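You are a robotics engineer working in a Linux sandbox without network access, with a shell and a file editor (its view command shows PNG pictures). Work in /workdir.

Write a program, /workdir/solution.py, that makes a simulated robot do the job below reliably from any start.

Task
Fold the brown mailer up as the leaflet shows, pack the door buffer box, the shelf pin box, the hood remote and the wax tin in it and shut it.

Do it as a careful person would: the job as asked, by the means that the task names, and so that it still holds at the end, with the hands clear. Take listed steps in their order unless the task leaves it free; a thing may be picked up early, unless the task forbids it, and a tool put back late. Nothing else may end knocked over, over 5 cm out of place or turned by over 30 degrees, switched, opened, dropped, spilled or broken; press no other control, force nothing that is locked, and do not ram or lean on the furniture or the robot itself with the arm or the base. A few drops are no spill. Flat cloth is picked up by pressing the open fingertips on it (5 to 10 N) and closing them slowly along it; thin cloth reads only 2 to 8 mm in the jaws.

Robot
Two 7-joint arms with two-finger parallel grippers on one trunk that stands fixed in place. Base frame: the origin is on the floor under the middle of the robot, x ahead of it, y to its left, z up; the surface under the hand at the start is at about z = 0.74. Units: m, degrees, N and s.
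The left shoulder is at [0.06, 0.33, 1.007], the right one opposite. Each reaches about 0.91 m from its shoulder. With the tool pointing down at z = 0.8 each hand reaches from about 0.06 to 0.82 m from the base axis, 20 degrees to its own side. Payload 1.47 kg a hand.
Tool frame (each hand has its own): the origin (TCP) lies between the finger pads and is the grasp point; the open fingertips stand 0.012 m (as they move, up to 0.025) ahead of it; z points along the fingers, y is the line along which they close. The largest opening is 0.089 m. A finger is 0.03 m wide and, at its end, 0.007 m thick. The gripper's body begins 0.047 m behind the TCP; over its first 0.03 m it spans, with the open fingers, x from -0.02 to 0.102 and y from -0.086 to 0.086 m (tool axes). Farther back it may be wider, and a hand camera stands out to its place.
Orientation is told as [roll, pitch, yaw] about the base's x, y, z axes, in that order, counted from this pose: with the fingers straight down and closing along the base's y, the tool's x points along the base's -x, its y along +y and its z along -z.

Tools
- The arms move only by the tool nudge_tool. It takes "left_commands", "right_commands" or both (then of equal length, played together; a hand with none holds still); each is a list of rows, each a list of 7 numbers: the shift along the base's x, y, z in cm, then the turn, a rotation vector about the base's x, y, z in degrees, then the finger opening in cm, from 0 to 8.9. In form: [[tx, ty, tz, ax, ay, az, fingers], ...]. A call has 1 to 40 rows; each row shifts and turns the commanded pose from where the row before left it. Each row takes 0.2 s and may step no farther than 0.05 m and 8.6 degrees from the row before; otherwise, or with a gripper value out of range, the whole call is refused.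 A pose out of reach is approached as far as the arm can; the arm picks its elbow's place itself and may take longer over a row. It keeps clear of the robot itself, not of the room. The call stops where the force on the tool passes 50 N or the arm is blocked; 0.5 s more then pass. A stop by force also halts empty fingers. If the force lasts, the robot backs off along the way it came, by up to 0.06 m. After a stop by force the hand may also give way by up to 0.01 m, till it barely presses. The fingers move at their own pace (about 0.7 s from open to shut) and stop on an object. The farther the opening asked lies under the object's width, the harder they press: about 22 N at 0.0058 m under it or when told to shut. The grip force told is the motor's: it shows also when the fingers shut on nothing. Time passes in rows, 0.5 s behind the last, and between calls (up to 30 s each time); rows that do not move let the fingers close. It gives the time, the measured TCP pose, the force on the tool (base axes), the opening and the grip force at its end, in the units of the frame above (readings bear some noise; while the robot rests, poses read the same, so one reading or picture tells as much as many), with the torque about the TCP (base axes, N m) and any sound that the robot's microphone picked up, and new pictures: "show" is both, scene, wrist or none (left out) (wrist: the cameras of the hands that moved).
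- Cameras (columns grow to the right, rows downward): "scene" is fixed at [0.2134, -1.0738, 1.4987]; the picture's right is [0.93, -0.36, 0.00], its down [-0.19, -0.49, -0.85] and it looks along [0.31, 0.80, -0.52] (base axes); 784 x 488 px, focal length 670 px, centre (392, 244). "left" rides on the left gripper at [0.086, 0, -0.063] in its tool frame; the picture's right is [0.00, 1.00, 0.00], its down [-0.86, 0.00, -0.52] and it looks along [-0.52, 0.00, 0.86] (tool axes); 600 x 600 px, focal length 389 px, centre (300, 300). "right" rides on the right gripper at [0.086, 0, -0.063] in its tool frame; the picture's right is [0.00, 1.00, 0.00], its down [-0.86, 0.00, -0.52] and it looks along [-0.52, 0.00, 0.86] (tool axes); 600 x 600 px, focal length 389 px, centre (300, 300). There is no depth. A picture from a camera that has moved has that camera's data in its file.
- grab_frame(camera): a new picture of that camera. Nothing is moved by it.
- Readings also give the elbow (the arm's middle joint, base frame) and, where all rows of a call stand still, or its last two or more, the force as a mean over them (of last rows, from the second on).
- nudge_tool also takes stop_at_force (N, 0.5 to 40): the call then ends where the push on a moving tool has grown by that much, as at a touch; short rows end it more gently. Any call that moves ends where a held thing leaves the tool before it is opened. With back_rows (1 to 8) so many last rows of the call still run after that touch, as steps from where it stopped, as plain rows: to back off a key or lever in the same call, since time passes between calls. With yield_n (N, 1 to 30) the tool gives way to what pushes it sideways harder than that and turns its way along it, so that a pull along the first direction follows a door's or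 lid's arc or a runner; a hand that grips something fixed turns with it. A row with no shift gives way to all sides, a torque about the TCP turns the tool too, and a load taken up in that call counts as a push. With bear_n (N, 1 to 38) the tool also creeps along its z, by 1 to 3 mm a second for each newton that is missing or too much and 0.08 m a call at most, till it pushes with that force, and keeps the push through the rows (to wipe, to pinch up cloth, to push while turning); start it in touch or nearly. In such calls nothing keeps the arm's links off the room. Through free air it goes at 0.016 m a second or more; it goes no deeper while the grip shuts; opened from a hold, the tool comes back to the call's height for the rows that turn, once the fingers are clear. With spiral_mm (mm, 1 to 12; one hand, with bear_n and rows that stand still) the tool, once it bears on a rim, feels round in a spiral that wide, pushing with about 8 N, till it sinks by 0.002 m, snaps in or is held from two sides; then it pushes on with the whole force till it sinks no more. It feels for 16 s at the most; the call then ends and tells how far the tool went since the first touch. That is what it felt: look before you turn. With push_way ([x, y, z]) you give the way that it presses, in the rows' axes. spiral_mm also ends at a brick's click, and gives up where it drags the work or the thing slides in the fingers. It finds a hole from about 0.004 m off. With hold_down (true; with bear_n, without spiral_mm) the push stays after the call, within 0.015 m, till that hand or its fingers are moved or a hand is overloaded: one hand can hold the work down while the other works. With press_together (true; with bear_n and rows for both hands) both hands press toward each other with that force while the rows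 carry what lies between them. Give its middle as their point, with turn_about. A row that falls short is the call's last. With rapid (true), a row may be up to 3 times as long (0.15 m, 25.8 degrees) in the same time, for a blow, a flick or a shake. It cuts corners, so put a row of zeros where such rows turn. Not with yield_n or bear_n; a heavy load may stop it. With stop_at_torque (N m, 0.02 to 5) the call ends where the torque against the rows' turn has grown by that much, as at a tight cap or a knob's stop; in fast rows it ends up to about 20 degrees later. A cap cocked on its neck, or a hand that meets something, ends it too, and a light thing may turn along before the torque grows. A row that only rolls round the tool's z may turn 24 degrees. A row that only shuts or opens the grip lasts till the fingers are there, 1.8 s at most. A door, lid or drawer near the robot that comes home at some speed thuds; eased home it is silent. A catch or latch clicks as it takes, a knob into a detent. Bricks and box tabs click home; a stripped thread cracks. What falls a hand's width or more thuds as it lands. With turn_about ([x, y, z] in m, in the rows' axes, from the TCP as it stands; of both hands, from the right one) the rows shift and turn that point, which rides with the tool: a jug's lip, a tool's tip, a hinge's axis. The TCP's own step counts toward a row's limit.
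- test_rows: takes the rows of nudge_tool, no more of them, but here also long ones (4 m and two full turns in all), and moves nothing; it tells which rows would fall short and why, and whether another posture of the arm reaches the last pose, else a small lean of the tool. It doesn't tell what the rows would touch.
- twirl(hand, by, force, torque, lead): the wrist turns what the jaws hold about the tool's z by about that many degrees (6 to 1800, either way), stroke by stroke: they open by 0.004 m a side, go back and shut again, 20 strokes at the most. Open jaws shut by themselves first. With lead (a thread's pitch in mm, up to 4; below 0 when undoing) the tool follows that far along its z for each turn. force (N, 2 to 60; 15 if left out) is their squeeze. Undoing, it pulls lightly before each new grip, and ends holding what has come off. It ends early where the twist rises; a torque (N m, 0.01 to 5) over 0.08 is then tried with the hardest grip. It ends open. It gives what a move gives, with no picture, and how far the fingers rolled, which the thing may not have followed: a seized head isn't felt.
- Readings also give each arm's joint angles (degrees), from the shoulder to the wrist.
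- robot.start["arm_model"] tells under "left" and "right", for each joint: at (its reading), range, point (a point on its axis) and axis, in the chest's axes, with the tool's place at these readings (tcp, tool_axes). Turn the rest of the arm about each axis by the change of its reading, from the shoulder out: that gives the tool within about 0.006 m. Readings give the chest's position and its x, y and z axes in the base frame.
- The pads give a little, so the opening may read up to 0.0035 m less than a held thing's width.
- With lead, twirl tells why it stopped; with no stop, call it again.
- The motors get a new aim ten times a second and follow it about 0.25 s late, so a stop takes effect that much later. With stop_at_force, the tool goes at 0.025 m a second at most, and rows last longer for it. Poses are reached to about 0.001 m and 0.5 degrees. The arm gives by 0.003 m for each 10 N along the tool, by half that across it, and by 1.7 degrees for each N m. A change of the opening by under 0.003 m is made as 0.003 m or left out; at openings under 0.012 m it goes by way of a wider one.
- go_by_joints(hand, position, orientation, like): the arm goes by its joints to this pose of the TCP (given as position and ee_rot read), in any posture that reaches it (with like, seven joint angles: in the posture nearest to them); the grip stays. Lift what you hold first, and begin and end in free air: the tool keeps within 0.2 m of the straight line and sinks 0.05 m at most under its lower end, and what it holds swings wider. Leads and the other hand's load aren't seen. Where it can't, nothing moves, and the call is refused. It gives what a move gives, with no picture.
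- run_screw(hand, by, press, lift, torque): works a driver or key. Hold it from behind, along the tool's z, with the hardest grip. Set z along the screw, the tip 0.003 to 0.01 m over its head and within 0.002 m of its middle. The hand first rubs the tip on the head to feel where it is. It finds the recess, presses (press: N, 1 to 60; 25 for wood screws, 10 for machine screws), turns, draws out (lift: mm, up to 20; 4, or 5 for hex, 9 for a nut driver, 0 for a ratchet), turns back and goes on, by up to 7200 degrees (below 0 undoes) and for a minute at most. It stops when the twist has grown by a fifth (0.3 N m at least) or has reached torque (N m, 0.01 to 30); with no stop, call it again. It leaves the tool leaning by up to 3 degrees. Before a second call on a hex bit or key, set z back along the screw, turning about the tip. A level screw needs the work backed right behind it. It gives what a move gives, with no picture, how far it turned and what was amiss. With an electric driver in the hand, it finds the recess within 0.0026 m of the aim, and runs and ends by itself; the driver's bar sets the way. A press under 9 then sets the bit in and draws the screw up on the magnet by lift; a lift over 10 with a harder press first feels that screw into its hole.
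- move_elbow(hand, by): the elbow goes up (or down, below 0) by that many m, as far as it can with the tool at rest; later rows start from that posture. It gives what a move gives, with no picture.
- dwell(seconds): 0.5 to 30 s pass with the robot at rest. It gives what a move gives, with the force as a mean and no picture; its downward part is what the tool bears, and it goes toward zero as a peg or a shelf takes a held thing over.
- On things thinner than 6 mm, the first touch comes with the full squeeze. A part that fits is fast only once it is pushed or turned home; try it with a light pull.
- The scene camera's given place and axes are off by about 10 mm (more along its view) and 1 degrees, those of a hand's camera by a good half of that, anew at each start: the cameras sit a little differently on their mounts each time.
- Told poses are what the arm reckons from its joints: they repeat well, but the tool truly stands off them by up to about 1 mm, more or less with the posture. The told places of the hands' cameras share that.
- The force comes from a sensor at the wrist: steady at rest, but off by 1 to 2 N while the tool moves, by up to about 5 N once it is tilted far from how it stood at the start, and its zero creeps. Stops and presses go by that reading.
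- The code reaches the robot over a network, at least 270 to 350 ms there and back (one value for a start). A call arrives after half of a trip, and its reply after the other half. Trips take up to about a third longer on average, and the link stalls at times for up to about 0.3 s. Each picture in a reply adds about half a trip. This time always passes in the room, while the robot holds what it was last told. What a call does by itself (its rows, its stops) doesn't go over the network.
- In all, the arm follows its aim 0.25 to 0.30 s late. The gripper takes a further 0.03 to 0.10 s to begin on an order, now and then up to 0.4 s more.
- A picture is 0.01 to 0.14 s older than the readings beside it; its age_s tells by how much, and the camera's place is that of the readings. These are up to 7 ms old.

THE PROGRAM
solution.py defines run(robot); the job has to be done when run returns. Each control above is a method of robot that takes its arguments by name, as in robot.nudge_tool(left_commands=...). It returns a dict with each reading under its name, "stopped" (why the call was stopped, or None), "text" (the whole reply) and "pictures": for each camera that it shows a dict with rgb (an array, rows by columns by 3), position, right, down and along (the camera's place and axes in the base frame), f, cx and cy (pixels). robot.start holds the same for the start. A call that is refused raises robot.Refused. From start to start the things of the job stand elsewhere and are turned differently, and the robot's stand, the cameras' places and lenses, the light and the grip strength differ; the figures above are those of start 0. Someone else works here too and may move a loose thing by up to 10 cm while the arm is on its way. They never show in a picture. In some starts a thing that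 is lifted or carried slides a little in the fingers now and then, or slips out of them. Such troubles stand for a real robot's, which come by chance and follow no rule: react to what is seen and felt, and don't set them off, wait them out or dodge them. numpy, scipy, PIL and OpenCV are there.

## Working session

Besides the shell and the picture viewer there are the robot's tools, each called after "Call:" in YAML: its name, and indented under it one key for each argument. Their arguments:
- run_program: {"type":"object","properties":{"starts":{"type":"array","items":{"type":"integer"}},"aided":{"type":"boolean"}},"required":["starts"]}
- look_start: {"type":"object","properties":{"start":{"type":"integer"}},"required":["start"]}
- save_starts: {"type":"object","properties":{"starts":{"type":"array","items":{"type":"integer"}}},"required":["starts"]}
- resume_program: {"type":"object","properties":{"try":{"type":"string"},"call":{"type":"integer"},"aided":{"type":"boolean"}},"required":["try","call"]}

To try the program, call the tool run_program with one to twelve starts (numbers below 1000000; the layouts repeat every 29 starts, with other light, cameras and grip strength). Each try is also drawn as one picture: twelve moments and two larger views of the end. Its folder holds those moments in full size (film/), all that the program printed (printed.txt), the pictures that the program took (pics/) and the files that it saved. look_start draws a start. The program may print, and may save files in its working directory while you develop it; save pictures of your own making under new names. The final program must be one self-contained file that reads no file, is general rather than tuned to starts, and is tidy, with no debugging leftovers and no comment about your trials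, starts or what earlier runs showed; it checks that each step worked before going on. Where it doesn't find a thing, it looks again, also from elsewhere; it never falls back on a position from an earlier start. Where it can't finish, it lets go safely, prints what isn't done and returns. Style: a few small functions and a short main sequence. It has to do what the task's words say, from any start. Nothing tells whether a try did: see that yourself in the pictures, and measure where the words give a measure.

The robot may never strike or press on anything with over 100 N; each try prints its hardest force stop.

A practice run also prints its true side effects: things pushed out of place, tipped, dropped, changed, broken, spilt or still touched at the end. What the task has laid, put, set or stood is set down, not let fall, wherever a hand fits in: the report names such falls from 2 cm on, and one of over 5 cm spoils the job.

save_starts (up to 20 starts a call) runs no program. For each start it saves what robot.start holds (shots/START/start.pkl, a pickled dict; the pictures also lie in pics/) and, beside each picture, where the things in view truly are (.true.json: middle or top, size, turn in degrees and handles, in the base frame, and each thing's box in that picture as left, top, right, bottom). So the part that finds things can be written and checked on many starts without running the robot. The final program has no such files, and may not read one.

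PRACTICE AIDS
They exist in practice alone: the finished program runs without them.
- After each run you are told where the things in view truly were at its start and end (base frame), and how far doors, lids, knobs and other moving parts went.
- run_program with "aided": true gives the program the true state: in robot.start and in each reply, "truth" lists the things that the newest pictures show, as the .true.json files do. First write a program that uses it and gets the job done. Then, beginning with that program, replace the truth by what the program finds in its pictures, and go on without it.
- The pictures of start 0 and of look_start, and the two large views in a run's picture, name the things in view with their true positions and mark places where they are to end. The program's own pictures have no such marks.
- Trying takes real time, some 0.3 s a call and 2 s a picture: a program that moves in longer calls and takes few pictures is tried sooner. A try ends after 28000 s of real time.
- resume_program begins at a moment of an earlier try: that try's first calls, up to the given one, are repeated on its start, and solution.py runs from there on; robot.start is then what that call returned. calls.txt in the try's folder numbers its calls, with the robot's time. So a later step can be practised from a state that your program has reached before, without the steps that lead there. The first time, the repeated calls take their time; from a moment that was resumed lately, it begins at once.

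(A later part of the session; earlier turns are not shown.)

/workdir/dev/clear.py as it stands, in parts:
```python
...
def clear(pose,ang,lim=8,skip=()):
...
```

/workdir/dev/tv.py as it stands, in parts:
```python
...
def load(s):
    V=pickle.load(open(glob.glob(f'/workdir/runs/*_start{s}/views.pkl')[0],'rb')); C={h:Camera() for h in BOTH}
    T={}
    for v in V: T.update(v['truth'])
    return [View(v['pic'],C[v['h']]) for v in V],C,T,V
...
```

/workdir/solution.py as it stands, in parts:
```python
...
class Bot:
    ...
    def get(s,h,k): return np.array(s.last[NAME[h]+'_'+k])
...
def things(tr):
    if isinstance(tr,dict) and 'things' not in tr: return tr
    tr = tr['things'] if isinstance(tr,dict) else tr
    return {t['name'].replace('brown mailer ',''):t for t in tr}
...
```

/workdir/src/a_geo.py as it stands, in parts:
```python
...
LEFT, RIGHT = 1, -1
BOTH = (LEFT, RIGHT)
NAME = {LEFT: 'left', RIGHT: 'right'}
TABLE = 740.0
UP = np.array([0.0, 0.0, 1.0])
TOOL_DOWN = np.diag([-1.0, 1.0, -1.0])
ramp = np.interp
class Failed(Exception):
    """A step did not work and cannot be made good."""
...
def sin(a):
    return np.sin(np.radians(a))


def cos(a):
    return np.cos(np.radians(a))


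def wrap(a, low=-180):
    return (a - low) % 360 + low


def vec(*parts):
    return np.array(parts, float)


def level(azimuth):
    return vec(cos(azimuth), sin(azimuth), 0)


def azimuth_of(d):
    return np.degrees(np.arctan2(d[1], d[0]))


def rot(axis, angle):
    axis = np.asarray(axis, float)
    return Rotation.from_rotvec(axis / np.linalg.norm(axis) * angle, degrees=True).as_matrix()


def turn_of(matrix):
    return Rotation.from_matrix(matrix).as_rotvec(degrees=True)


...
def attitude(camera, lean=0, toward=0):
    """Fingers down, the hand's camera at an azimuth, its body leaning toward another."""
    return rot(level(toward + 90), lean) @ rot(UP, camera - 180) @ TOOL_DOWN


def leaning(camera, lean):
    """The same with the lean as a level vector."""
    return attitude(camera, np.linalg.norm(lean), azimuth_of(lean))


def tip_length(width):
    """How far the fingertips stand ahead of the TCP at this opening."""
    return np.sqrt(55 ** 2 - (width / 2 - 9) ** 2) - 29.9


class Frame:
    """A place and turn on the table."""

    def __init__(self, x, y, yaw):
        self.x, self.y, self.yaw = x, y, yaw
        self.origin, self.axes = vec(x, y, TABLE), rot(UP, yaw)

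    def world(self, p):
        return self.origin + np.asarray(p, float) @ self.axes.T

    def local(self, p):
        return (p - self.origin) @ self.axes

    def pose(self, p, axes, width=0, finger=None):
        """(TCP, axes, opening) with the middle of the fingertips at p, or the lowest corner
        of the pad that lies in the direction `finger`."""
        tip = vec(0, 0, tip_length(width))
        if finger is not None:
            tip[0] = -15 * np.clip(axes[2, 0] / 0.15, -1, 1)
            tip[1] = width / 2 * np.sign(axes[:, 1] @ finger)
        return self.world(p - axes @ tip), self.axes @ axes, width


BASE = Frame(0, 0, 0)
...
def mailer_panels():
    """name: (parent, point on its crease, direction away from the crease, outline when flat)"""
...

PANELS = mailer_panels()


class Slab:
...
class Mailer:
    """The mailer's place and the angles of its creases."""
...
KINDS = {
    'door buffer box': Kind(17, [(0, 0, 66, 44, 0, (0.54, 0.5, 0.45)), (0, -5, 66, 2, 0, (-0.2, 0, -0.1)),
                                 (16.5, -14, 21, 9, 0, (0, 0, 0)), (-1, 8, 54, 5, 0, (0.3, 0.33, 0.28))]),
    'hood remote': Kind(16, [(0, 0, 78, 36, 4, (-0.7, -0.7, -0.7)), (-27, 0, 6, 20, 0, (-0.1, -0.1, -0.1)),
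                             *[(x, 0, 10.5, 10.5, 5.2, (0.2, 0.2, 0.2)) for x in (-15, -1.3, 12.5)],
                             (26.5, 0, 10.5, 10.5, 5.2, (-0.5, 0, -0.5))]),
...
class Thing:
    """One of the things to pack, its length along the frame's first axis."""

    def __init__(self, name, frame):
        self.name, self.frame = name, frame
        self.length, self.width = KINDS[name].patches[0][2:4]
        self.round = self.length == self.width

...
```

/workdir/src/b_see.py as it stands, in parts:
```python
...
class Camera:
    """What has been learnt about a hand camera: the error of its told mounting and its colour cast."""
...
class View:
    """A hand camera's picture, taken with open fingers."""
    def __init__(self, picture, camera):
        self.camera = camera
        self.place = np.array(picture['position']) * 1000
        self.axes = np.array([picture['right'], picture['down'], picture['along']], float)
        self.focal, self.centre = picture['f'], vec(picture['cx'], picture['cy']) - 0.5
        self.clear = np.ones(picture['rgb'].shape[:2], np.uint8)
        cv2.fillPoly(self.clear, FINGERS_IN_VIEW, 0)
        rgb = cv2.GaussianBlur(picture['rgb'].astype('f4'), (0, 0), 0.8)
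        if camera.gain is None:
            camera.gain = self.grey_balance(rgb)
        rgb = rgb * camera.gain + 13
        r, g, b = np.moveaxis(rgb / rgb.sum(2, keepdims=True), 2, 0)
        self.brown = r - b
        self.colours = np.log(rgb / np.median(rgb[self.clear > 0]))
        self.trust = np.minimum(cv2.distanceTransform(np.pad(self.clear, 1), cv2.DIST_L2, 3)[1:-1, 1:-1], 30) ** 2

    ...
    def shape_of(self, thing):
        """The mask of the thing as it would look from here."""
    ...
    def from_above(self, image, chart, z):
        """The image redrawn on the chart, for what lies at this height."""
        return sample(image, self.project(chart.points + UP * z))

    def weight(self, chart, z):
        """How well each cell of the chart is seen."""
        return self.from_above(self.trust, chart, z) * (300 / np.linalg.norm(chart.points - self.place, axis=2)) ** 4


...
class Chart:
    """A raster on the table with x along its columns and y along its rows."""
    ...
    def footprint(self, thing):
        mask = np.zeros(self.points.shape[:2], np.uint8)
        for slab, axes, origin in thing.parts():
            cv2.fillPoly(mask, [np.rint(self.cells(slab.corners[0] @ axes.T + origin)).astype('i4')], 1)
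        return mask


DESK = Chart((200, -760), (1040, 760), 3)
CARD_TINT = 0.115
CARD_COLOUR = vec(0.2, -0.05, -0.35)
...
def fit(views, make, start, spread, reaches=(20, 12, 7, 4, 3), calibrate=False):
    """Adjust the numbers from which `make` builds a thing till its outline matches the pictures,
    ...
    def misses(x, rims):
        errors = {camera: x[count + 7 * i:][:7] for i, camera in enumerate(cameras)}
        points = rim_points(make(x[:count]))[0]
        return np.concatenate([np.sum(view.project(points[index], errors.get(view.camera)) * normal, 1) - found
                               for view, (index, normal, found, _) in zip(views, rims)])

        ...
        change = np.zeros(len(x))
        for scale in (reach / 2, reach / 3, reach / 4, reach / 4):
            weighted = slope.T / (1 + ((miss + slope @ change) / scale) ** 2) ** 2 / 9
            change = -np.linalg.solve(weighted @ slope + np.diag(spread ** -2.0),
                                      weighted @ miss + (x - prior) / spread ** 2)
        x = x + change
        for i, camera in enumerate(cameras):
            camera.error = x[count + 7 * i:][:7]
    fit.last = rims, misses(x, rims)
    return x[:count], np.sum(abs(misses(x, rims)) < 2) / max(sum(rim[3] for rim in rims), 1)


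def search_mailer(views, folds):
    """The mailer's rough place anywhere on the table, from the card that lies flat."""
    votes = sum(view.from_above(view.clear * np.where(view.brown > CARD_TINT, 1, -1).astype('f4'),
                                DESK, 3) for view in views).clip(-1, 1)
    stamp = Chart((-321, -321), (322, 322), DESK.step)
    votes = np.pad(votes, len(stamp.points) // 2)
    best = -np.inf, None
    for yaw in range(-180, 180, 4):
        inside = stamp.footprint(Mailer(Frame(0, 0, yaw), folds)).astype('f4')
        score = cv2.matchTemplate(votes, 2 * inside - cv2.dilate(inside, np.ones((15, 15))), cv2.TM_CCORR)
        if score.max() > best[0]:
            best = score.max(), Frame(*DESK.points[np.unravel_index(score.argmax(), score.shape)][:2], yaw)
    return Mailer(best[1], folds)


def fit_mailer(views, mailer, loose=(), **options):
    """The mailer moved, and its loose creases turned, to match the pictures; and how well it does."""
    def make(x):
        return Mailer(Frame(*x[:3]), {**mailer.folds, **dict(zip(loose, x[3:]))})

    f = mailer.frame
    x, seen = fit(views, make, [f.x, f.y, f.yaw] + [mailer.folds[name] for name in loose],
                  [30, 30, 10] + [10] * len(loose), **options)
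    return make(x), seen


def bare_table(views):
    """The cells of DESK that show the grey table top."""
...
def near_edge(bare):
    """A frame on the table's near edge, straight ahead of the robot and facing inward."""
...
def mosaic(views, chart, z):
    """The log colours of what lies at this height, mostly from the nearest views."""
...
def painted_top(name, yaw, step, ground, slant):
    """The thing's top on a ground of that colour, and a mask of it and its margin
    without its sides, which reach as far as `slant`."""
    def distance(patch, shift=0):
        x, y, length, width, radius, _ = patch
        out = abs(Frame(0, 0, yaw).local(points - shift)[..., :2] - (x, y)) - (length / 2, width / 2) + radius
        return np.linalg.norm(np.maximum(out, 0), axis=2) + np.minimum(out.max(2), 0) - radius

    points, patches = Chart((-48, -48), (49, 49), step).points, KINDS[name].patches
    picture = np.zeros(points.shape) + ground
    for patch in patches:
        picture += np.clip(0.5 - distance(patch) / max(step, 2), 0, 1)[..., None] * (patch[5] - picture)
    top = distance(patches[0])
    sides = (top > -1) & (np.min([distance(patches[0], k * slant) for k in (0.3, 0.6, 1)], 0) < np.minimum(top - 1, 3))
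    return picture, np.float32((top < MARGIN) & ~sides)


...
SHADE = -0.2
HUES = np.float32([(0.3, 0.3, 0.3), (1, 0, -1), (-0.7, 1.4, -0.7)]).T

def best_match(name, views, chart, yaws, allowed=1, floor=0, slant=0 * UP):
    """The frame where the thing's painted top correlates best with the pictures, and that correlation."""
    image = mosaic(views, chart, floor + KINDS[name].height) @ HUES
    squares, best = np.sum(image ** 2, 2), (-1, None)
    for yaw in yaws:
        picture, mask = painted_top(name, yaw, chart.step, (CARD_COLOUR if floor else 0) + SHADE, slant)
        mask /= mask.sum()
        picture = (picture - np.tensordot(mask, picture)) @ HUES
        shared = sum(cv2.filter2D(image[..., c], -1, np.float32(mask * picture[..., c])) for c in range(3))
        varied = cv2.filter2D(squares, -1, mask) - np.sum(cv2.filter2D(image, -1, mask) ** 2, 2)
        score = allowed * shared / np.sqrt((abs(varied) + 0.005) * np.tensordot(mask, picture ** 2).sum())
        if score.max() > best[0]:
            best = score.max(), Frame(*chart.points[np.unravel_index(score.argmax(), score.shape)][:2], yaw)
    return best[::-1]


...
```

```bash
cd /workdir; python3 - <<'E'
s=open('/workdir/src/a_geo.py').read()
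s=s.replace('''def tip_length(width):''','''def lean_of(axes):
    """The lean of an attitude as a level vector."""
    return level(azimuth_of(-axes[:, 2])) * np.degrees(np.arccos(min(-axes[2, 2], 1)))


def roll_of(h, axes):
    """The camera's azimuth, mirrored for the left hand, in the range that the wrist can pass through."""
    upright = leaning(180, lean_of(axes)).T @ axes
    return wrap(-h * (180 - azimuth_of(upright[:, 0])), -145)


def tip_length(width):''')
s=s.replace('''class Frame:''','''class Pose(namedtuple('Pose', 'at axes width')):
    """A hand's TCP and axes in the base frame, and its opening."""

    def shifted(self, by):
        return self._replace(at=self.at + by)

    def at_height(self, z):
        return self._replace(at=vec(*self.at[:2], TABLE + z))

    def opened(self, width):
        return self._replace(width=width)


class Frame:''')
s=s.replace('''        """(TCP, axes, opening) with the middle of the fingertips at p, or the lowest corner
        of the pad that lies in the direction `finger`."""''','''        """The pose with the middle of the fingertips at p, or else the lowest corner
        of the pad that lies in the direction `finger`."""''')
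s=s.replace("        return self.world(p - axes @ tip), self.axes @ axes, width","        return Pose(self.world(p - axes @ tip), self.axes @ axes, width)")
s=s.replace("TABLE = 740.0\n","TABLE = 740.0\nOPEN = 89\n")
open('/workdir/src/a_geo.py','w').write(s)

s=open('/workdir/src/b_see.py').read()
s=s.replace("    fit.last = rims, misses(x, rims)\n","")
s=s.replace("        self.brown = r - b\n","        self.brown = r - b\n        self.card = np.float32(self.clear * np.where(self.brown > CARD_TINT, 1, -1))\n")
s=s.replace("""    votes = sum(view.from_above(view.clear * np.where(view.brown > CARD_TINT, 1, -1).astype('f4'),
                                DESK, 3) for view in views).clip(-1, 1)
""","""    votes = sum(view.from_above(view.card, DESK, 3) for view in views).clip(-1, 1)
""")
s=s.replace('''def fit_mailer(''','''def overlap(views, mailer):
    """How many more of the pixels that the mailer would cover are card than are not."""
    return sum(np.sum(view.card[view.shape_of(mailer) > 0]) for view in views)


def slide_mailer(views, mailer):
    """The mailer shifted and turned, step by step, for as long as it covers more card."""
    score = overlap(views, mailer)
    for size in (32, 16, 8, 4):
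        better = True
        while better:
            better = False
            for x, y, yaw in np.vstack([np.eye(3), -np.eye(3)]) * (size, size, size / 3):
                moved = Mailer(Frame(mailer.frame.x + x, mailer.frame.y + y, mailer.frame.yaw + yaw), mailer.folds)
                if (gained := overlap(views, moved)) > score + 50:
                    mailer, score, better = moved, gained, True
    return mailer


def choose_folds(views, mailer, choices):
    """The mailer with that choice of crease angles which covers most card; in doubt the first."""
    mailers = [Mailer(mailer.frame, {**mailer.folds, **choice}) for choice in choices]
    scores = [overlap(views, each) + 250 * (each is mailers[0]) for each in mailers]
    return mailers[np.argmax(scores)]


def fit_mailer(''')
s=s[:s.index("def best_match")]+'''def matches(name, views, chart, yaws, floor, slant=0 * UP):
    """Yield the frames where the thing's painted top correlates best with the pictures, and how well."""
    image = mosaic(views, chart, floor + KINDS[name].height) @ HUES
    squares, scores = np.sum(image ** 2, 2), []
    for yaw in yaws:
        picture, mask = painted_top(name, yaw, chart.step, (CARD_COLOUR if floor else 0) + SHADE, slant)
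        mask /= mask.sum()
        picture = (picture - np.tensordot(mask, picture)) @ HUES
        shared = sum(cv2.filter2D(image[..., c], -1, np.float32(mask * picture[..., c])) for c in range(3))
        varied = cv2.filter2D(squares, -1, mask) - np.sum(cv2.filter2D(image, -1, mask) ** 2, 2)
        scores.append(shared / np.sqrt((abs(varied) + 0.005) * np.tensordot(mask, picture ** 2).sum()))
    scores, turns = np.max(scores, 0), np.argmax(scores, 0)
    for _ in range(4):
        cell = np.unravel_index(scores.argmax(), scores.shape)
        yield Frame(*chart.points[cell][:2], yaws[turns[cell]]), scores[cell]
        scores[np.linalg.norm(chart.points - chart.points[cell], axis=2) < 40] = -1


def search_thing(name, views, chart, floor=0):
    """The thing, searched for coarsely on the chart and then finely, or None if it is not seen."""
    height, no_turn = KINDS[name].height, name == 'wax tin'
    for rough, _ in matches(name, views, chart, [0] if no_turn else np.arange(0, 360, 12), floor):
        yaws = [0] if no_turn else rough.yaw + np.add.outer((0, 180), np.arange(-16, 17, 2)).ravel()
        for view in sorted(views, key=lambda view: -view.weight(around(rough, 36, 12), floor + height).min())[:2]:
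            sight = view.place - rough.origin
            frame, score = next(matches(name, [view], around(rough, 64, 1), yaws, floor,
                                        sight * (1, 1, 0) * height / sight[2]))
            if score > 0.66:
                return Thing(name, frame, floor)
    return None
'''
s=s.replace('''DESK = Chart(''','''def around(frame, radius, step):
    return Chart((frame.x - radius, frame.y - radius), (frame.x + radius + 1, frame.y + radius + 1), step)


DESK = Chart(''')
s=s.replace("stamp = Chart((-321, -321), (322, 322), DESK.step)","stamp = around(BASE, 321, DESK.step)").replace("Chart((-48, -48), (49, 49), step).points","around(BASE, 48, step).points")
open('/workdir/src/b_see.py','w').write(s)
s=open('/workdir/src/a_geo.py').read()
s=s.replace("""    def __init__(self, name, frame):
        self.name, self.frame = name, frame
""","""    def __init__(self, name, frame, floor=0):
        self.name, self.frame, self.floor = name, frame, floor
""")
open('/workdir/src/a_geo.py','w').write(s)
E
cat > src/c_bot.py <<'E'


# ---------------------------------------------------------------- the robot

def shoulder(h):
    return vec(60, 330 * h, 1007)


def outward(h, point):
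    return level(azimuth_of(point - shoulder(h)))


def fill_in(poses, step, turn):
    """The poses after the first, with more between them where they lie too far apart for a row."""
    path = []
    for a, b in zip(poses, poses[1:]):
        twist = turn_of(b.axes @ a.axes.T)
        count = max(1, int(np.ceil(max(np.linalg.norm(b.at - a.at) / step, np.linalg.norm(twist) / turn) - 1e-6)))
        path += [Pose(a.at + (b.at - a.at) * k, Rotation.from_rotvec(twist * k, degrees=True).as_matrix() @ a.axes,
                      a.width + (b.width - a.width) * k) for k in np.arange(1, count + 1) / count]
    return path


def row(a, b):
    return np.r_[(b.at - a.at) / 10, turn_of(b.axes @ a.axes.T), np.clip(b.width, 0, OPEN) / 10].tolist()


def swing(h, start, goal):
    """The way between two poses on which the wrist rolls the way round that it can."""
    rolls, leans = (np.array(part) for part in zip(*[(roll_of(h, p.axes), lean_of(p.axes)) for p in (start, goal)]))
    return [Pose(start.at + (goal.at - start.at) * k, leaning(-h * (rolls @ (1 - k, k)), (1 - k, k) @ leans),
                 goal.width) for k in np.linspace(0, 1, int(np.ptp(rolls) / 90) + 2)[1:]]


class Bot:
    """The robot in mm, with the pose that each hand was last told."""

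    def __init__(self, robot):
        self.robot, self.reply = robot, robot.start
        self.cameras = {h: Camera() for h in BOTH}
        self.aim = {h: self.pose(h) for h in BOTH}

    def read(self, h, name):
        return np.array(self.reply[f'{NAME[h]}_{name}'])

    def pose(self, h):
        axes = Rotation.from_euler('xyz', self.read(h, 'ee_rot'), degrees=True).as_matrix() @ TOOL_DOWN
        return Pose(self.read(h, 'position') * 1000, axes, min(float(self.read(h, 'width')) * 1000, OPEN))

    def force(self, h):
        return self.read(h, 'contact_force')

    def tip(self, h):
        at, axes, width = self.pose(h)
        return at + axes[:, 2] * tip_length(width)

    def aim_here(self, h):
        self.aim[h] = self.pose(h).opened(self.aim[h].width)

    def fell_short(self, h):
        pose, aim = self.pose(h), self.aim[h]
        return (np.linalg.norm(pose.at - aim.at) > 5 + np.linalg.norm(self.force(h))
                or np.linalg.norm(turn_of(pose.axes @ aim.axes.T)) > 4)

    def move_both(self, ways, step=35, turn=7, **options):
        """Lead each hand through its poses. Tells whether they got to the end."""
        paths = {h: fill_in([self.aim[h], *way], step, turn) for h, way in ways.items()}
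        count = max(map(len, paths.values()))
        for first in range(0, count, 40):
            rows = {}
            for h, path in paths.items():
                poses = [self.aim[h]] + [path[min(i, len(path) - 1)] for i in range(first, min(first + 40, count))]
                rows[NAME[h] + '_commands'], self.aim[h] = list(map(row, poses, poses[1:])), poses[-1]
            self.reply = self.robot.nudge_tool(**rows, **options)
            short = [h for h in paths if self.reply['stopped'] or 'bear_n' not in options and self.fell_short(h)]
            for h in paths if 'bear_n' in options else short:
                self.aim_here(h)
            if short:
                return False
        return True

    def move(self, h, *way, **options):
        return self.move_both({h: way}, **options)

    def shift(self, h, by, **options):
        return self.move(h, self.aim[h].shifted(by), **options)

    def grip(self, h, width):
        self.move(h, self.aim[h].opened(width))
        return self.pose(h).width

    def travel(self, stops):
        """Take each hand through free air by way of its stops. Tells whether they got there."""
        ways = {h: [pose for a, b in zip([self.aim[h], *way], way) for pose in swing(h, a, b)]
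                for h, way in stops.items()}
        return self.move_both(ways, turn=8.4)

    def jump(self, h, pose, posture):
        """Go to the pose by the joints, in the posture nearest to this one of the right arm."""
        self.reply = self.robot.go_by_joints(
            hand=NAME[h], position=(pose.at / 1000).tolist(), like=[float(angle) for angle in posture],
            orientation=Rotation.from_matrix(pose.axes @ TOOL_DOWN).as_euler('xyz', degrees=True).tolist())
        self.aim_here(h)

    def view(self, h):
        return View(self.robot.grab_frame(camera=NAME[h])['pictures'][NAME[h]], self.cameras[h])

    def touch(self, h, pose):
        """Lower the hand past the pose till it touches. Tells how high above the pose that was."""
        self.move(h, pose.shifted(6 * UP))
        self.move(h, pose.shifted(-8 * UP), step=1.5, stop_at_force=2.5)
        return self.pose(h).at[2] - pose.at[2]

    def bear(self, h, force):
        """Press down and keep pressing, making up for the way the arm gives outward."""
        give = 0.33 * force * outward(h, self.aim[h].at)
        self.move(h, *[self.aim[h].shifted(-k * give) for k in (0, 0.2, 0.5, 0.75, 0.9, 1, 1, 1, 1, 1)],
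                  bear_n=force, hold_down=True, push_way=[0, 0, -1])

    def hold(self, h, pose, force):
        self.touch(h, pose)
        self.bear(h, force)

    def let_up(self, hands, height):
        """Ease off what the hands press on, and lift them."""
        goals, ways = {h: self.pose(h).opened(self.aim[h].width).shifted(height * UP) for h in hands}, {}
        for h in hands:
            ease = max(self.force(h)[2], 0) * (0.33 * outward(h, self.aim[h].at) + UP / 1.5)
            ways[h] = [self.aim[h].shifted(k * ease) for k in (0.25, 0.5, 0.75, 1, 1)]
        self.move_both(ways)
        for _ in range(3):
            for h in hands:
                self.aim_here(h)
            if self.move_both({h: [goal] for h, goal in goals.items()}, step=12):
                return


def pressed(h, pose, depth):
    """The aim that presses down at the pose, making up for the way the arm gives outward."""
    return pose.shifted(-depth * (UP + 0.45 * outward(h, pose.at)))
E
cat > src/d_scene.py <<'E'


# ---------------------------------------------------------------- keeping track

# Where the right hand looks from: its fingertips, its camera's azimuth and its lean toward that.
SURVEY = [((395, -230, 410), 165, 12), ((620, -170, 280), 0, 0), ((560, -114, 305), -90, 0)]
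FIRST_POSTURE = (64, -38, -25, 116, -26, 92, -124)
OTHER_LOOKS = [((560, -420, 300), -90, 0), ((640, -300, 300), 180, 0), ((480, -380, 280), 0, 0)]


def look_poses(look):
    (x, y, z), camera, lean = look
    return {h: BASE.pose((x, -h * y, z), attitude(-h * camera, lean, -h * camera), OPEN) for h in BOTH}


def views_from(bot, poses):
    high = {h: bot.aim[h].at_height(max(bot.aim[h].at[2] - TABLE, 260)) for h in poses}
    bot.travel({h: [high[h], pose] for h, pose in poses.items()})
    return [bot.view(h) for h in poses]


def park(bot, frame, cameras, height=130, width=None):
    """Take the hands up and out beside the mailer, and turn their cameras to these azimuths there."""
    stops = {}
    for h, camera in cameras.items():
        aim = bot.aim[h]
        goal = Pose(frame.world((-15, h * 255, height)), frame.axes @ attitude(camera),
                    aim.width if width is None else width)
        risen = aim.at_height(max(aim.at[2] - TABLE, 130))
        stops[h] = [risen, risen._replace(at=vec(*goal.at[:2], risen.at[2]),
                                          axes=attitude(-h * roll_of(h, aim.axes))), goal]
    bot.travel(stops)


def any_angle(name, expected, most=110):
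    """Choices for a crease: the expected angle first."""
    return [{name: angle} for angle in (expected, *range(0, most + 1, 8))]


class Scene:
    """What is known of the table, the mailer and the things."""

    def __init__(self, bot):
        self.bot = bot
        for h, pose in look_poses(SURVEY[0]).items():
            bot.grip(h, OPEN)
            bot.jump(h, pose, FIRST_POSTURE)
        views = []
        for look in SURVEY + OTHER_LOOKS:
            views += views_from(bot, look_poses(look))
            if len(views) >= 2 * len(SURVEY):
                self.mailer, seen = fit_mailer(views, search_mailer(views, {}), calibrate=True,
                                               reaches=(24, 16, 10, 6, 4, 3, 3))
                self.things = {name: search_thing(name, views, DESK) for name in KINDS}
                if seen > 0.5 and all(self.things.values()):
                    break
        else:
            raise Failed('the mailer and the four things were not all found')
        bare = bare_table(views)
        self.edge = near_edge(bare)
        covered = sum(DESK.footprint(each) for each in (self.mailer, *self.things.values()))
        self.table = bare | (distance_from(covered) < 25) & (self.edge.local(DESK.points)[..., 0] > 0)

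    @property
    def frame(self):
        return self.mailer.frame

    @property
    def folds(self):
        return self.mailer.folds

    def check(self, *choices):
        """Look at the mailer from both sides; measure its place, and its creases among these choices."""
        for turn in (0, 45, -45):
            beside = Frame(*self.frame.world(MIDDLE / 2)[:2], self.edge.yaw)
            park(self.bot, beside, {h: h * (90 + turn) for h in BOTH}, 250, OPEN)
            views = [self.bot.view(h) for h in BOTH]
            mailer = Mailer(self.frame, {**self.folds, **{k: v for each in choices for k, v in each[0].items()}})
            for _ in range(2):
                for each in choices:
                    mailer = choose_folds(views, mailer, each)
                mailer = slide_mailer(views, mailer)
            mailer, seen = fit_mailer(views, mailer, [name for name, angle in mailer.folds.items() if angle])
            if seen > 0.4:
                self.mailer = mailer
                return seen
        raise Failed('the mailer is not as it should be')

    def search(self, name):
        """Look for a thing that is not where it was, from one place after another."""
        for look in SURVEY[::-1] + OTHER_LOOKS:
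            thing = search_thing(name, views_from(self.bot, look_poses(look)), DESK)
            if thing:
                self.things[name] = thing
                return thing
        raise Failed(f'the {name} was not found')


def distance_from(mask):
    return cv2.distanceTransform(np.uint8(mask == 0), cv2.DIST_L2, 5) * DESK.step


def until(done, step, what, tries=3):
    """Repeat the step till it is seen to be done."""
    for _ in range(tries):
        if done():
            return
        step()
    if not done():
        raise Failed(f'{what} did not work')
E
cat > src/e_things.py <<'E'


# ---------------------------------------------------------------- handling the things

def reach_of(h, point):
    return np.linalg.norm((point - shoulder(h))[..., :2], axis=-1)


def side_of(scene, thing):
    return LEFT if thing.frame.y > scene.frame.world(MIDDLE)[1] else RIGHT


def grasp_of(h, thing, height=4):
    """The pose that takes the thing: across its width, or leaning back from it where it lies far off."""
    at = thing.frame.origin
    away, lean = azimuth_of(at - shoulder(h)), ramp(reach_of(h, at), [FAR, 700, 820, 860], [0, 10, 26, 34])
    if thing.round:
        camera, width = away if lean else h * 90, thing.width
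    elif lean:
        quarters = round((away - thing.frame.yaw) / 90)
        camera, width = thing.frame.yaw + 90 * quarters, (thing.width, thing.length)[quarters % 2]
        lean /= np.sqrt(cos(camera - away))
    else:
        camera, width = -h * (-135 + (-h * thing.frame.yaw + 135) % 180), thing.width
    return BASE.pose(vec(*at[:2], thing.floor + height + 13 * sin(lean)), attitude(camera, lean, camera + 180), width)


def lane(scene, h, pose, height):
    """The pose moved out beside the mailer, where the hand passes the standing lid."""
    u, v, _ = scene.frame.local(pose.at)
    if scene.folds['back'] > 45:
        v = h * max(h * v, 265)
    return pose._replace(at=scene.frame.world((u, v, height)))


def hover_over(bot, scene, h, name):
    """Go over the thing and look at it, till it is seen where it was expected. Tells whether it was."""
    for height in (140, 70, 70, 70):
        before = scene.things[name]
        hover = grasp_of(h, before).opened(OPEN).shifted(height * UP)
        bot.travel({h: [lane(scene, h, hover, 170), hover] if height > 70 else [hover]})
        thing = search_thing(name, [bot.view(h)], around(before.frame, 180, 3))
        if thing is None:
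            return False
        scene.things[name] = thing
        if height == 70 and np.linalg.norm(thing.frame.origin - before.frame.origin) < 15:
            return True
    return False


def leave(bot, scene, h):
    """Take the empty hand up from a thing on the table and back beside the mailer."""
    risen = bot.aim[h].at_height(170)
    bot.travel({h: [risen, lane(scene, h, risen, 170)]})


def pick(bot, scene, name, height=4):
    """Close a hand on the thing. Gives that hand and the thing as it lay."""
    for _ in range(5):
        h = side_of(scene, scene.things[name])
        if not hover_over(bot, scene, h, name):
            leave(bot, scene, h)
            scene.search(name)
            continue
        grasp = grasp_of(h, scene.things[name], height)
        wide = grasp.opened(min(grasp.width + 24, OPEN))
        bot.travel({h: [wide.shifted(28 * UP)]})
        if bot.move(h, wide, step=5, stop_at_force=8) and abs(bot.grip(h, grasp.width - 7) - grasp.width + 1) < 3.5:
            return h, scene.things[name]
        bot.grip(h, wide.width)
        leave(bot, scene, h)
    raise Failed(f'the {name} could not be taken')


def holds(bot, h):
    return bot.pose(h).width > bot.aim[h].width + 2


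def set_down(bot, h, pose):
    """Lower what the hand holds till it stands, and let go of it. Tells how high above the pose that was."""
    width = bot.pose(h).width
    bot.move(h, pose.shifted(-5 * UP), step=3, stop_at_force=3)
    height = bot.pose(h).at[2] - pose.at[2]
    bot.grip(h, width + 7)
    return height


def room_for(thing, blocked):
    """For each cell of DESK, how far the thing would lie from the blocked cells if it were there."""
    stamp = around(BASE, 48, DESK.step).footprint(Thing(thing.name, Frame(0, 0, thing.frame.yaw)))
    return distance_from(cv2.dilate(np.uint8(blocked), stamp))


def free_spot(scene, h, thing, zone):
    """The nearest place on the hand's side where the thing is out of the way and easy to take."""
    others = sum(DESK.footprint(other) for other in scene.things.values() if other.name != thing.name)
    room = np.min([room_for(thing, zone) - 8, room_for(thing, ~scene.table), room_for(thing, others) - 12,
                   FAR - 10 - reach_of(h, DESK.points), h * scene.goal.local(DESK.points)[..., 1]], 0)
    cost = np.linalg.norm(DESK.points - thing.frame.origin, axis=2) - 30 * np.minimum(room, 22)
    if room.max() <= 0:
        raise Failed(f'there is no room for the {thing.name}')
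    return DESK.points[np.unravel_index(cost.argmin(), cost.shape)]


def move_aside(bot, scene, name, zone):
    h, thing = pick(bot, scene, name)
    spot = free_spot(scene, h, thing, zone)
    goal = bot.aim[h].shifted(spot - thing.frame.origin)
    if bot.move(h, bot.aim[h].shifted(24 * UP), goal.shifted(24 * UP), goal.shifted(8 * UP), step=25) and holds(bot, h):
        set_down(bot, h, goal)
    bot.grip(h, min(goal.width + 27, OPEN))
    bot.shift(h, 40 * UP)
    scene.things[name] = Thing(name, Frame(*(spot + bot.aim[h].at - goal.at)[:2], thing.frame.yaw))
    found = hover_over(bot, scene, h, name)
    leave(bot, scene, h)
    if not found:
        scene.search(name)


def in_the_way(scene, zone):
    """The names of the things that lie in the zone or too far off."""
    return [name for name, thing in scene.things.items() if not thing.floor and (
        distance_from(zone)[DESK.footprint(thing) > 0].min() < 10
        or reach_of(side_of(scene, thing), thing.frame.origin) > FAR)]


def clear_away(bot, scene):
    zone = work_zone(scene.frame, scene.goal)
    until(lambda: not in_the_way(scene, zone), lambda: move_aside(bot, scene, in_the_way(scene, zone)[0], zone),
          'making room', 10)


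# ---------------------------------------------------------------- bringing the blank to the table's edge

def work_place(scene):
    """Where the blank is folded: square to the table, its front wall a little over the edge."""
    x = scene.edge.x + 95
    v = min(np.clip(scene.edge.local(scene.frame.origin)[1], -60, 50), ramp(x, [490, 525, 565], [50, 0, -110]))
    return Frame(*scene.edge.world((95, v, 0))[:2], scene.edge.yaw)


def stroke(frame, goal, share=1.0):
    """Where the blank is after this share of one stroke toward the goal."""
    yaw = frame.yaw + share * np.clip(wrap(goal.yaw - frame.yaw), -55, 55)
    middle = (1 - share) * frame.world(MIDDLE) + share * goal.world(MIDDLE)
    return Frame(*(middle - rot(UP, yaw) @ MIDDLE)[:2], yaw)


def work_zone(frame, goal):
    """The cells of DESK that the blank sweeps on its way, and those that the hands need round it."""
    u, v, _ = np.moveaxis(goal.local(DESK.points), 2, 0)
    zone = (abs(u) < 35) & (abs(v) < 320) | (abs(u - 255) < 60) & (abs(v + 130) < 40)
    zone |= np.hypot(u - 59, np.maximum(abs(v) - 141, 0)) < 85
    for _ in range(4):
        for share in np.linspace(0, 1, 20):
            zone |= DESK.footprint(Mailer(stroke(frame, goal, share))) > 0
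        frame = stroke(frame, goal)
    return zone


def in_place(scene):
    u, v, _ = scene.goal.local(scene.frame.origin)
    return abs(u) < 8 and abs(v) < 10 and abs(wrap(scene.frame.yaw - scene.goal.yaw)) < 2.5


def drag(bot, scene):
    """Slide the blank under two fingertips by one stroke."""
    clear_away(bot, scene)
    frame = scene.frame
    turn = stroke(frame, scene.goal).yaw - frame.yaw

    def pose(h, share):
        moved = stroke(frame, scene.goal, share)
        azimuth = h * 90 + moved.yaw - frame.yaw - turn / 2
        return BASE.pose(BASE.local(moved.world(MIDDLE)) + 95 * level(azimuth) + 3 * UP, attitude(azimuth))

    bot.travel({h: [pose(h, 0).at_height(bot.aim[h].at[2] - TABLE), pose(h, 0).shifted(20 * UP)] for h in BOTH})
    heights = {h: bot.touch(h, pose(h, 0)) for h in BOTH}
    count = int(max(np.linalg.norm(pose(h, 1).at - pose(h, 0).at) for h in BOTH) / 5) + 2
    shares = [0, 0, *np.linspace(0, 1, min(count, 37))]
    bot.move_both({h: [pose(h, k).shifted(heights[h] * UP) for k in shares] for h in BOTH}, bear_n=8)
    bot.let_up(BOTH, 60)
    scene.mailer = Mailer(stroke(frame, scene.goal, 0.9))
    scene.check()
E
python3 - <<'E'
s=open('/workdir/src/a_geo.py').read()
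s=s.replace("PANELS = mailer_panels()\n","PANELS = mailer_panels()\nMIDDLE = vec(55, 0, 0)  # of the flat blank\n").replace("OPEN = 89\n","OPEN = 89\nFAR = 680  # from a shoulder; beyond it an upright hand is at the end of its reach\n")
open('/workdir/src/a_geo.py','w').write(s)
E
cat > dev/log.py <<'E'


# ======== dev layer
import pickle, time, traceback
np.set_printoptions(precision=1, suppress=True, linewidth=200)
Frame.__repr__ = lambda s: f'F({s.x:.1f},{s.y:.1f},{s.yaw:.1f})'
TR = {}
def short(k): return (''.join(w[0] for w in k[0].split())+k[0][1]*(k[0] in('top','wing'))+'RxL'[k[1]+1]) if isinstance(k,tuple) else k[0]
def tkey(n):
    w=n.split(); s={'left':1,'right':-1}.get(w[0])
    if s is None: return w[0]
    return ({'front':'front ear','back':'back ear','outer':'outer','inner':'inner','wall':'top','lid':'wing'}[w[1]],s)
def truth_mailer():
    T=TR
    if 'brown mailer' not in T: return None
    m=T['brown mailer']; F=Frame(m['centre'][0]*1000,m['centre'][1]*1000,wrap(m['yaw']+90))
    if 'left outer wall' in T and 'right outer wall' in T:
        d=np.array(T['left outer wall']['pivot'])-np.array(T['right outer wall']['pivot']); F=Frame(F.x,F.y,wrap(azimuth_of(d)-90))
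    a={tkey(k):t['now'] for k,t in T.items() if 'now' in t}
    for k,t in T.items():
        if k.endswith(' ear') and k.split()[1] not in a:
            ax=np.array(t['axis']); ax=ax*np.sign(ax[2]+1e-9); a[k.split()[1]]=np.degrees(np.arctan2(ax[2],(F.axes.T@ax)[0]*(1 if 'back' in k else -1))) if ax[2]>.1 else 0
    return F,a
class Spy:
    def __init__(s,r): s.r=r; s.start=r.start; s.Refused=r.Refused; s.n=0
    def __getattr__(s,k):
        def call(**kw):
            rep=getattr(s.r,k)(**kw); s.n+=1
            if k=='grab_frame' and rep.get('truth'):
                tr=rep['truth']; tr=tr['things'] if isinstance(tr,dict) else tr
                TR.update({t['name'].replace('brown mailer ',''):t for t in tr})
            for l in rep['text'].split('\n'):
                if k!='grab_frame' and l and not l.startswith(('t:','left_','right_','chest','pictures')) and 'joints allow' not in l and 'changed by as much' not in l and not ('stop_at_force' in kw and 'grown' in l) and not l.startswith(QUIET): print(f'  >{s.n}',l[:150])
            return rep
        return call
QUIET=('xxx',)
def hook(owner,name,after=None,before=None):
    f=getattr(owner,name) if owner else globals()[name]
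    def g(*a,**k):
        if before: before(*a,**k)
        r=f(*a,**k)
        if after: after(r,*a,**k)
        return r
    setattr(owner,name,g) if owner else globals().__setitem__(name,g)
def report(seen,sc,*a):
    t=truth_mailer(); f=sc.frame
    if t:
        F,A=t; o=f'err{vec(f.x-F.x,f.y-F.y,wrap(f.yaw-F.yaw))} '+' '.join(f"{short(k)}={v:.0f}/{A.get(k,-99):.0f}" for k,v in sc.folds.items() if abs(v)>.5 or abs(A.get(k,0))>2)
    else: o=' '.join(f"{short(k)}={v:.0f}" for k,v in sc.folds.items() if abs(v)>.5)
    print(f'#{sc.bot.robot.n} {f} {seen or 0:.2f} {o}')
def keep(sc):
    pickle.dump(dict(cams={h:(c.error,c.gain) for h,c in sc.bot.cameras.items()},edge=(sc.edge.x,sc.edge.yaw),table=np.packbits(sc.table)),open('scene.pkl','wb'))
hook(Scene,'check',report,lambda *a:TR.clear())
hook(Scene,'__init__',lambda r,sc,b:(report(0,sc),print('edge',sc.edge),keep(sc)))
def thing_seen(r,name,views,chart,floor=0):
    t=TR.get(name)
    if r is None: print('  not seen',name,t and t['centre'])
    elif t:
        e=vec(r.frame.x-t['centre'][0]*1000,r.frame.y-t['centre'][1]*1000,wrap(2*(r.frame.yaw-t['yaw']-90*(name=='hood remote')))/2*(name!='wax tin'))
        if abs(e).max()>3.5: print('  thing off',name,r.frame,e,len(views))
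hook(None,'search_thing',thing_seen)
def is_short(r,b,h):
    if r: print(f'  SHORT {b.robot.n}',NAME[h],b.pose(h).at-b.aim[h].at,turn_of(b.pose(h).axes@b.aim[h].axes.T),b.force(h),b.read(h,'joint angles').round())
hook(Bot,'fell_short',is_short)
hook(None,'free_spot',lambda r,sc,h,t,z:print(f'#{sc.bot.robot.n} aside',t.name,t.frame,r[:2]))
def rep(bot,F,tag='',hands=BOTH,q=False):
    print(f'  {bot.robot.n}',tag,*[f"|{NAME[h][0]} {F.local(bot.tip(h))} F{F.axes.T@bot.force(h)} w{bot.pose(h).width:.0f}"+(f" q{bot.read(h,'joint angles').round().astype(int)}" if q else '') for h in hands])
E
cat > dev/e.py <<'E'
def run(robot):
    bot=Bot(Spy(robot))
    try:
        scene=Scene(bot); scene.goal=work_place(scene); print('goal',scene.goal)
        until(lambda:in_place(scene),lambda:drag(bot,scene),'drag',9)
    except Exception: traceback.print_exc(file=__import__('sys').stdout)
E
cat > dev/mk2.sh <<'E'
#!/bin/bash
cd /workdir; cat src/*.py "$@" > solution.py; python3 -c "import ast;ast.parse(open('solution.py').read())"
E
chmod +x dev/mk2.sh; dev/mk2.sh dev/log.py dev/e.py
cat > dev/t.py <<'E'
import glob
for f in sorted(glob.glob('/workdir/src/*.py')): exec(open(f).read())
for h in BOTH:
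    for c in (-130,-90,0,45,170):
        A=attitude(-h*c,20,70); print(h,c,round(roll_of(h,A),2),lean_of(A).round(2),end=' | ')
print(roll_of(1,attitude(90)),lean_of(attitude(90)))
E
python3 dev/t.py; python3 - <<'E'
import json
print([t['name'] for t in json.load(open('/workdir/shots/0/pics/000_scene.true.json'))['things']])
E
```

```text
1 -130 -130.0 [ 6.84 18.79  0.  ] | 1 -90 -90.0 [ 6.84 18.79  0.  ] | 1 0 0.0 [ 6.84 18.79  0.  ] | 1 45 45.0 [ 6.84 18.79  0.  ] | 1 170 170.0 [ 6.84 18.79  0.  ] | -1 -130 -130.0 [ 6.84 18.79  0.  ] | -1 -90 -90.0 [ 6.84 18.79  0.  ] | -1 0 0.0 [ 6.84 18.79  0.  ] | -1 45 45.0 [ 6.84 18.79  0.  ] | -1 170 170.0 [ 6.84 18.79  0.  ] | -90.00000000000001 [-0. -0.  0.]
['brown mailer', 'door buffer box', 'brown mailer inside', 'shelf pin box', 'hood remote', 'wax tin', 'brown mailer left front ear', 'brown mailer right front ear', 'brown mailer left inner wall', 'brown mailer left wall top', 'brown mailer left outer wall', 'brown mailer right wall top', 'brown mailer right outer wall', 'brown mailer right inner wall', 'brown mailer front wall', 'brown mailer right back ear']
```

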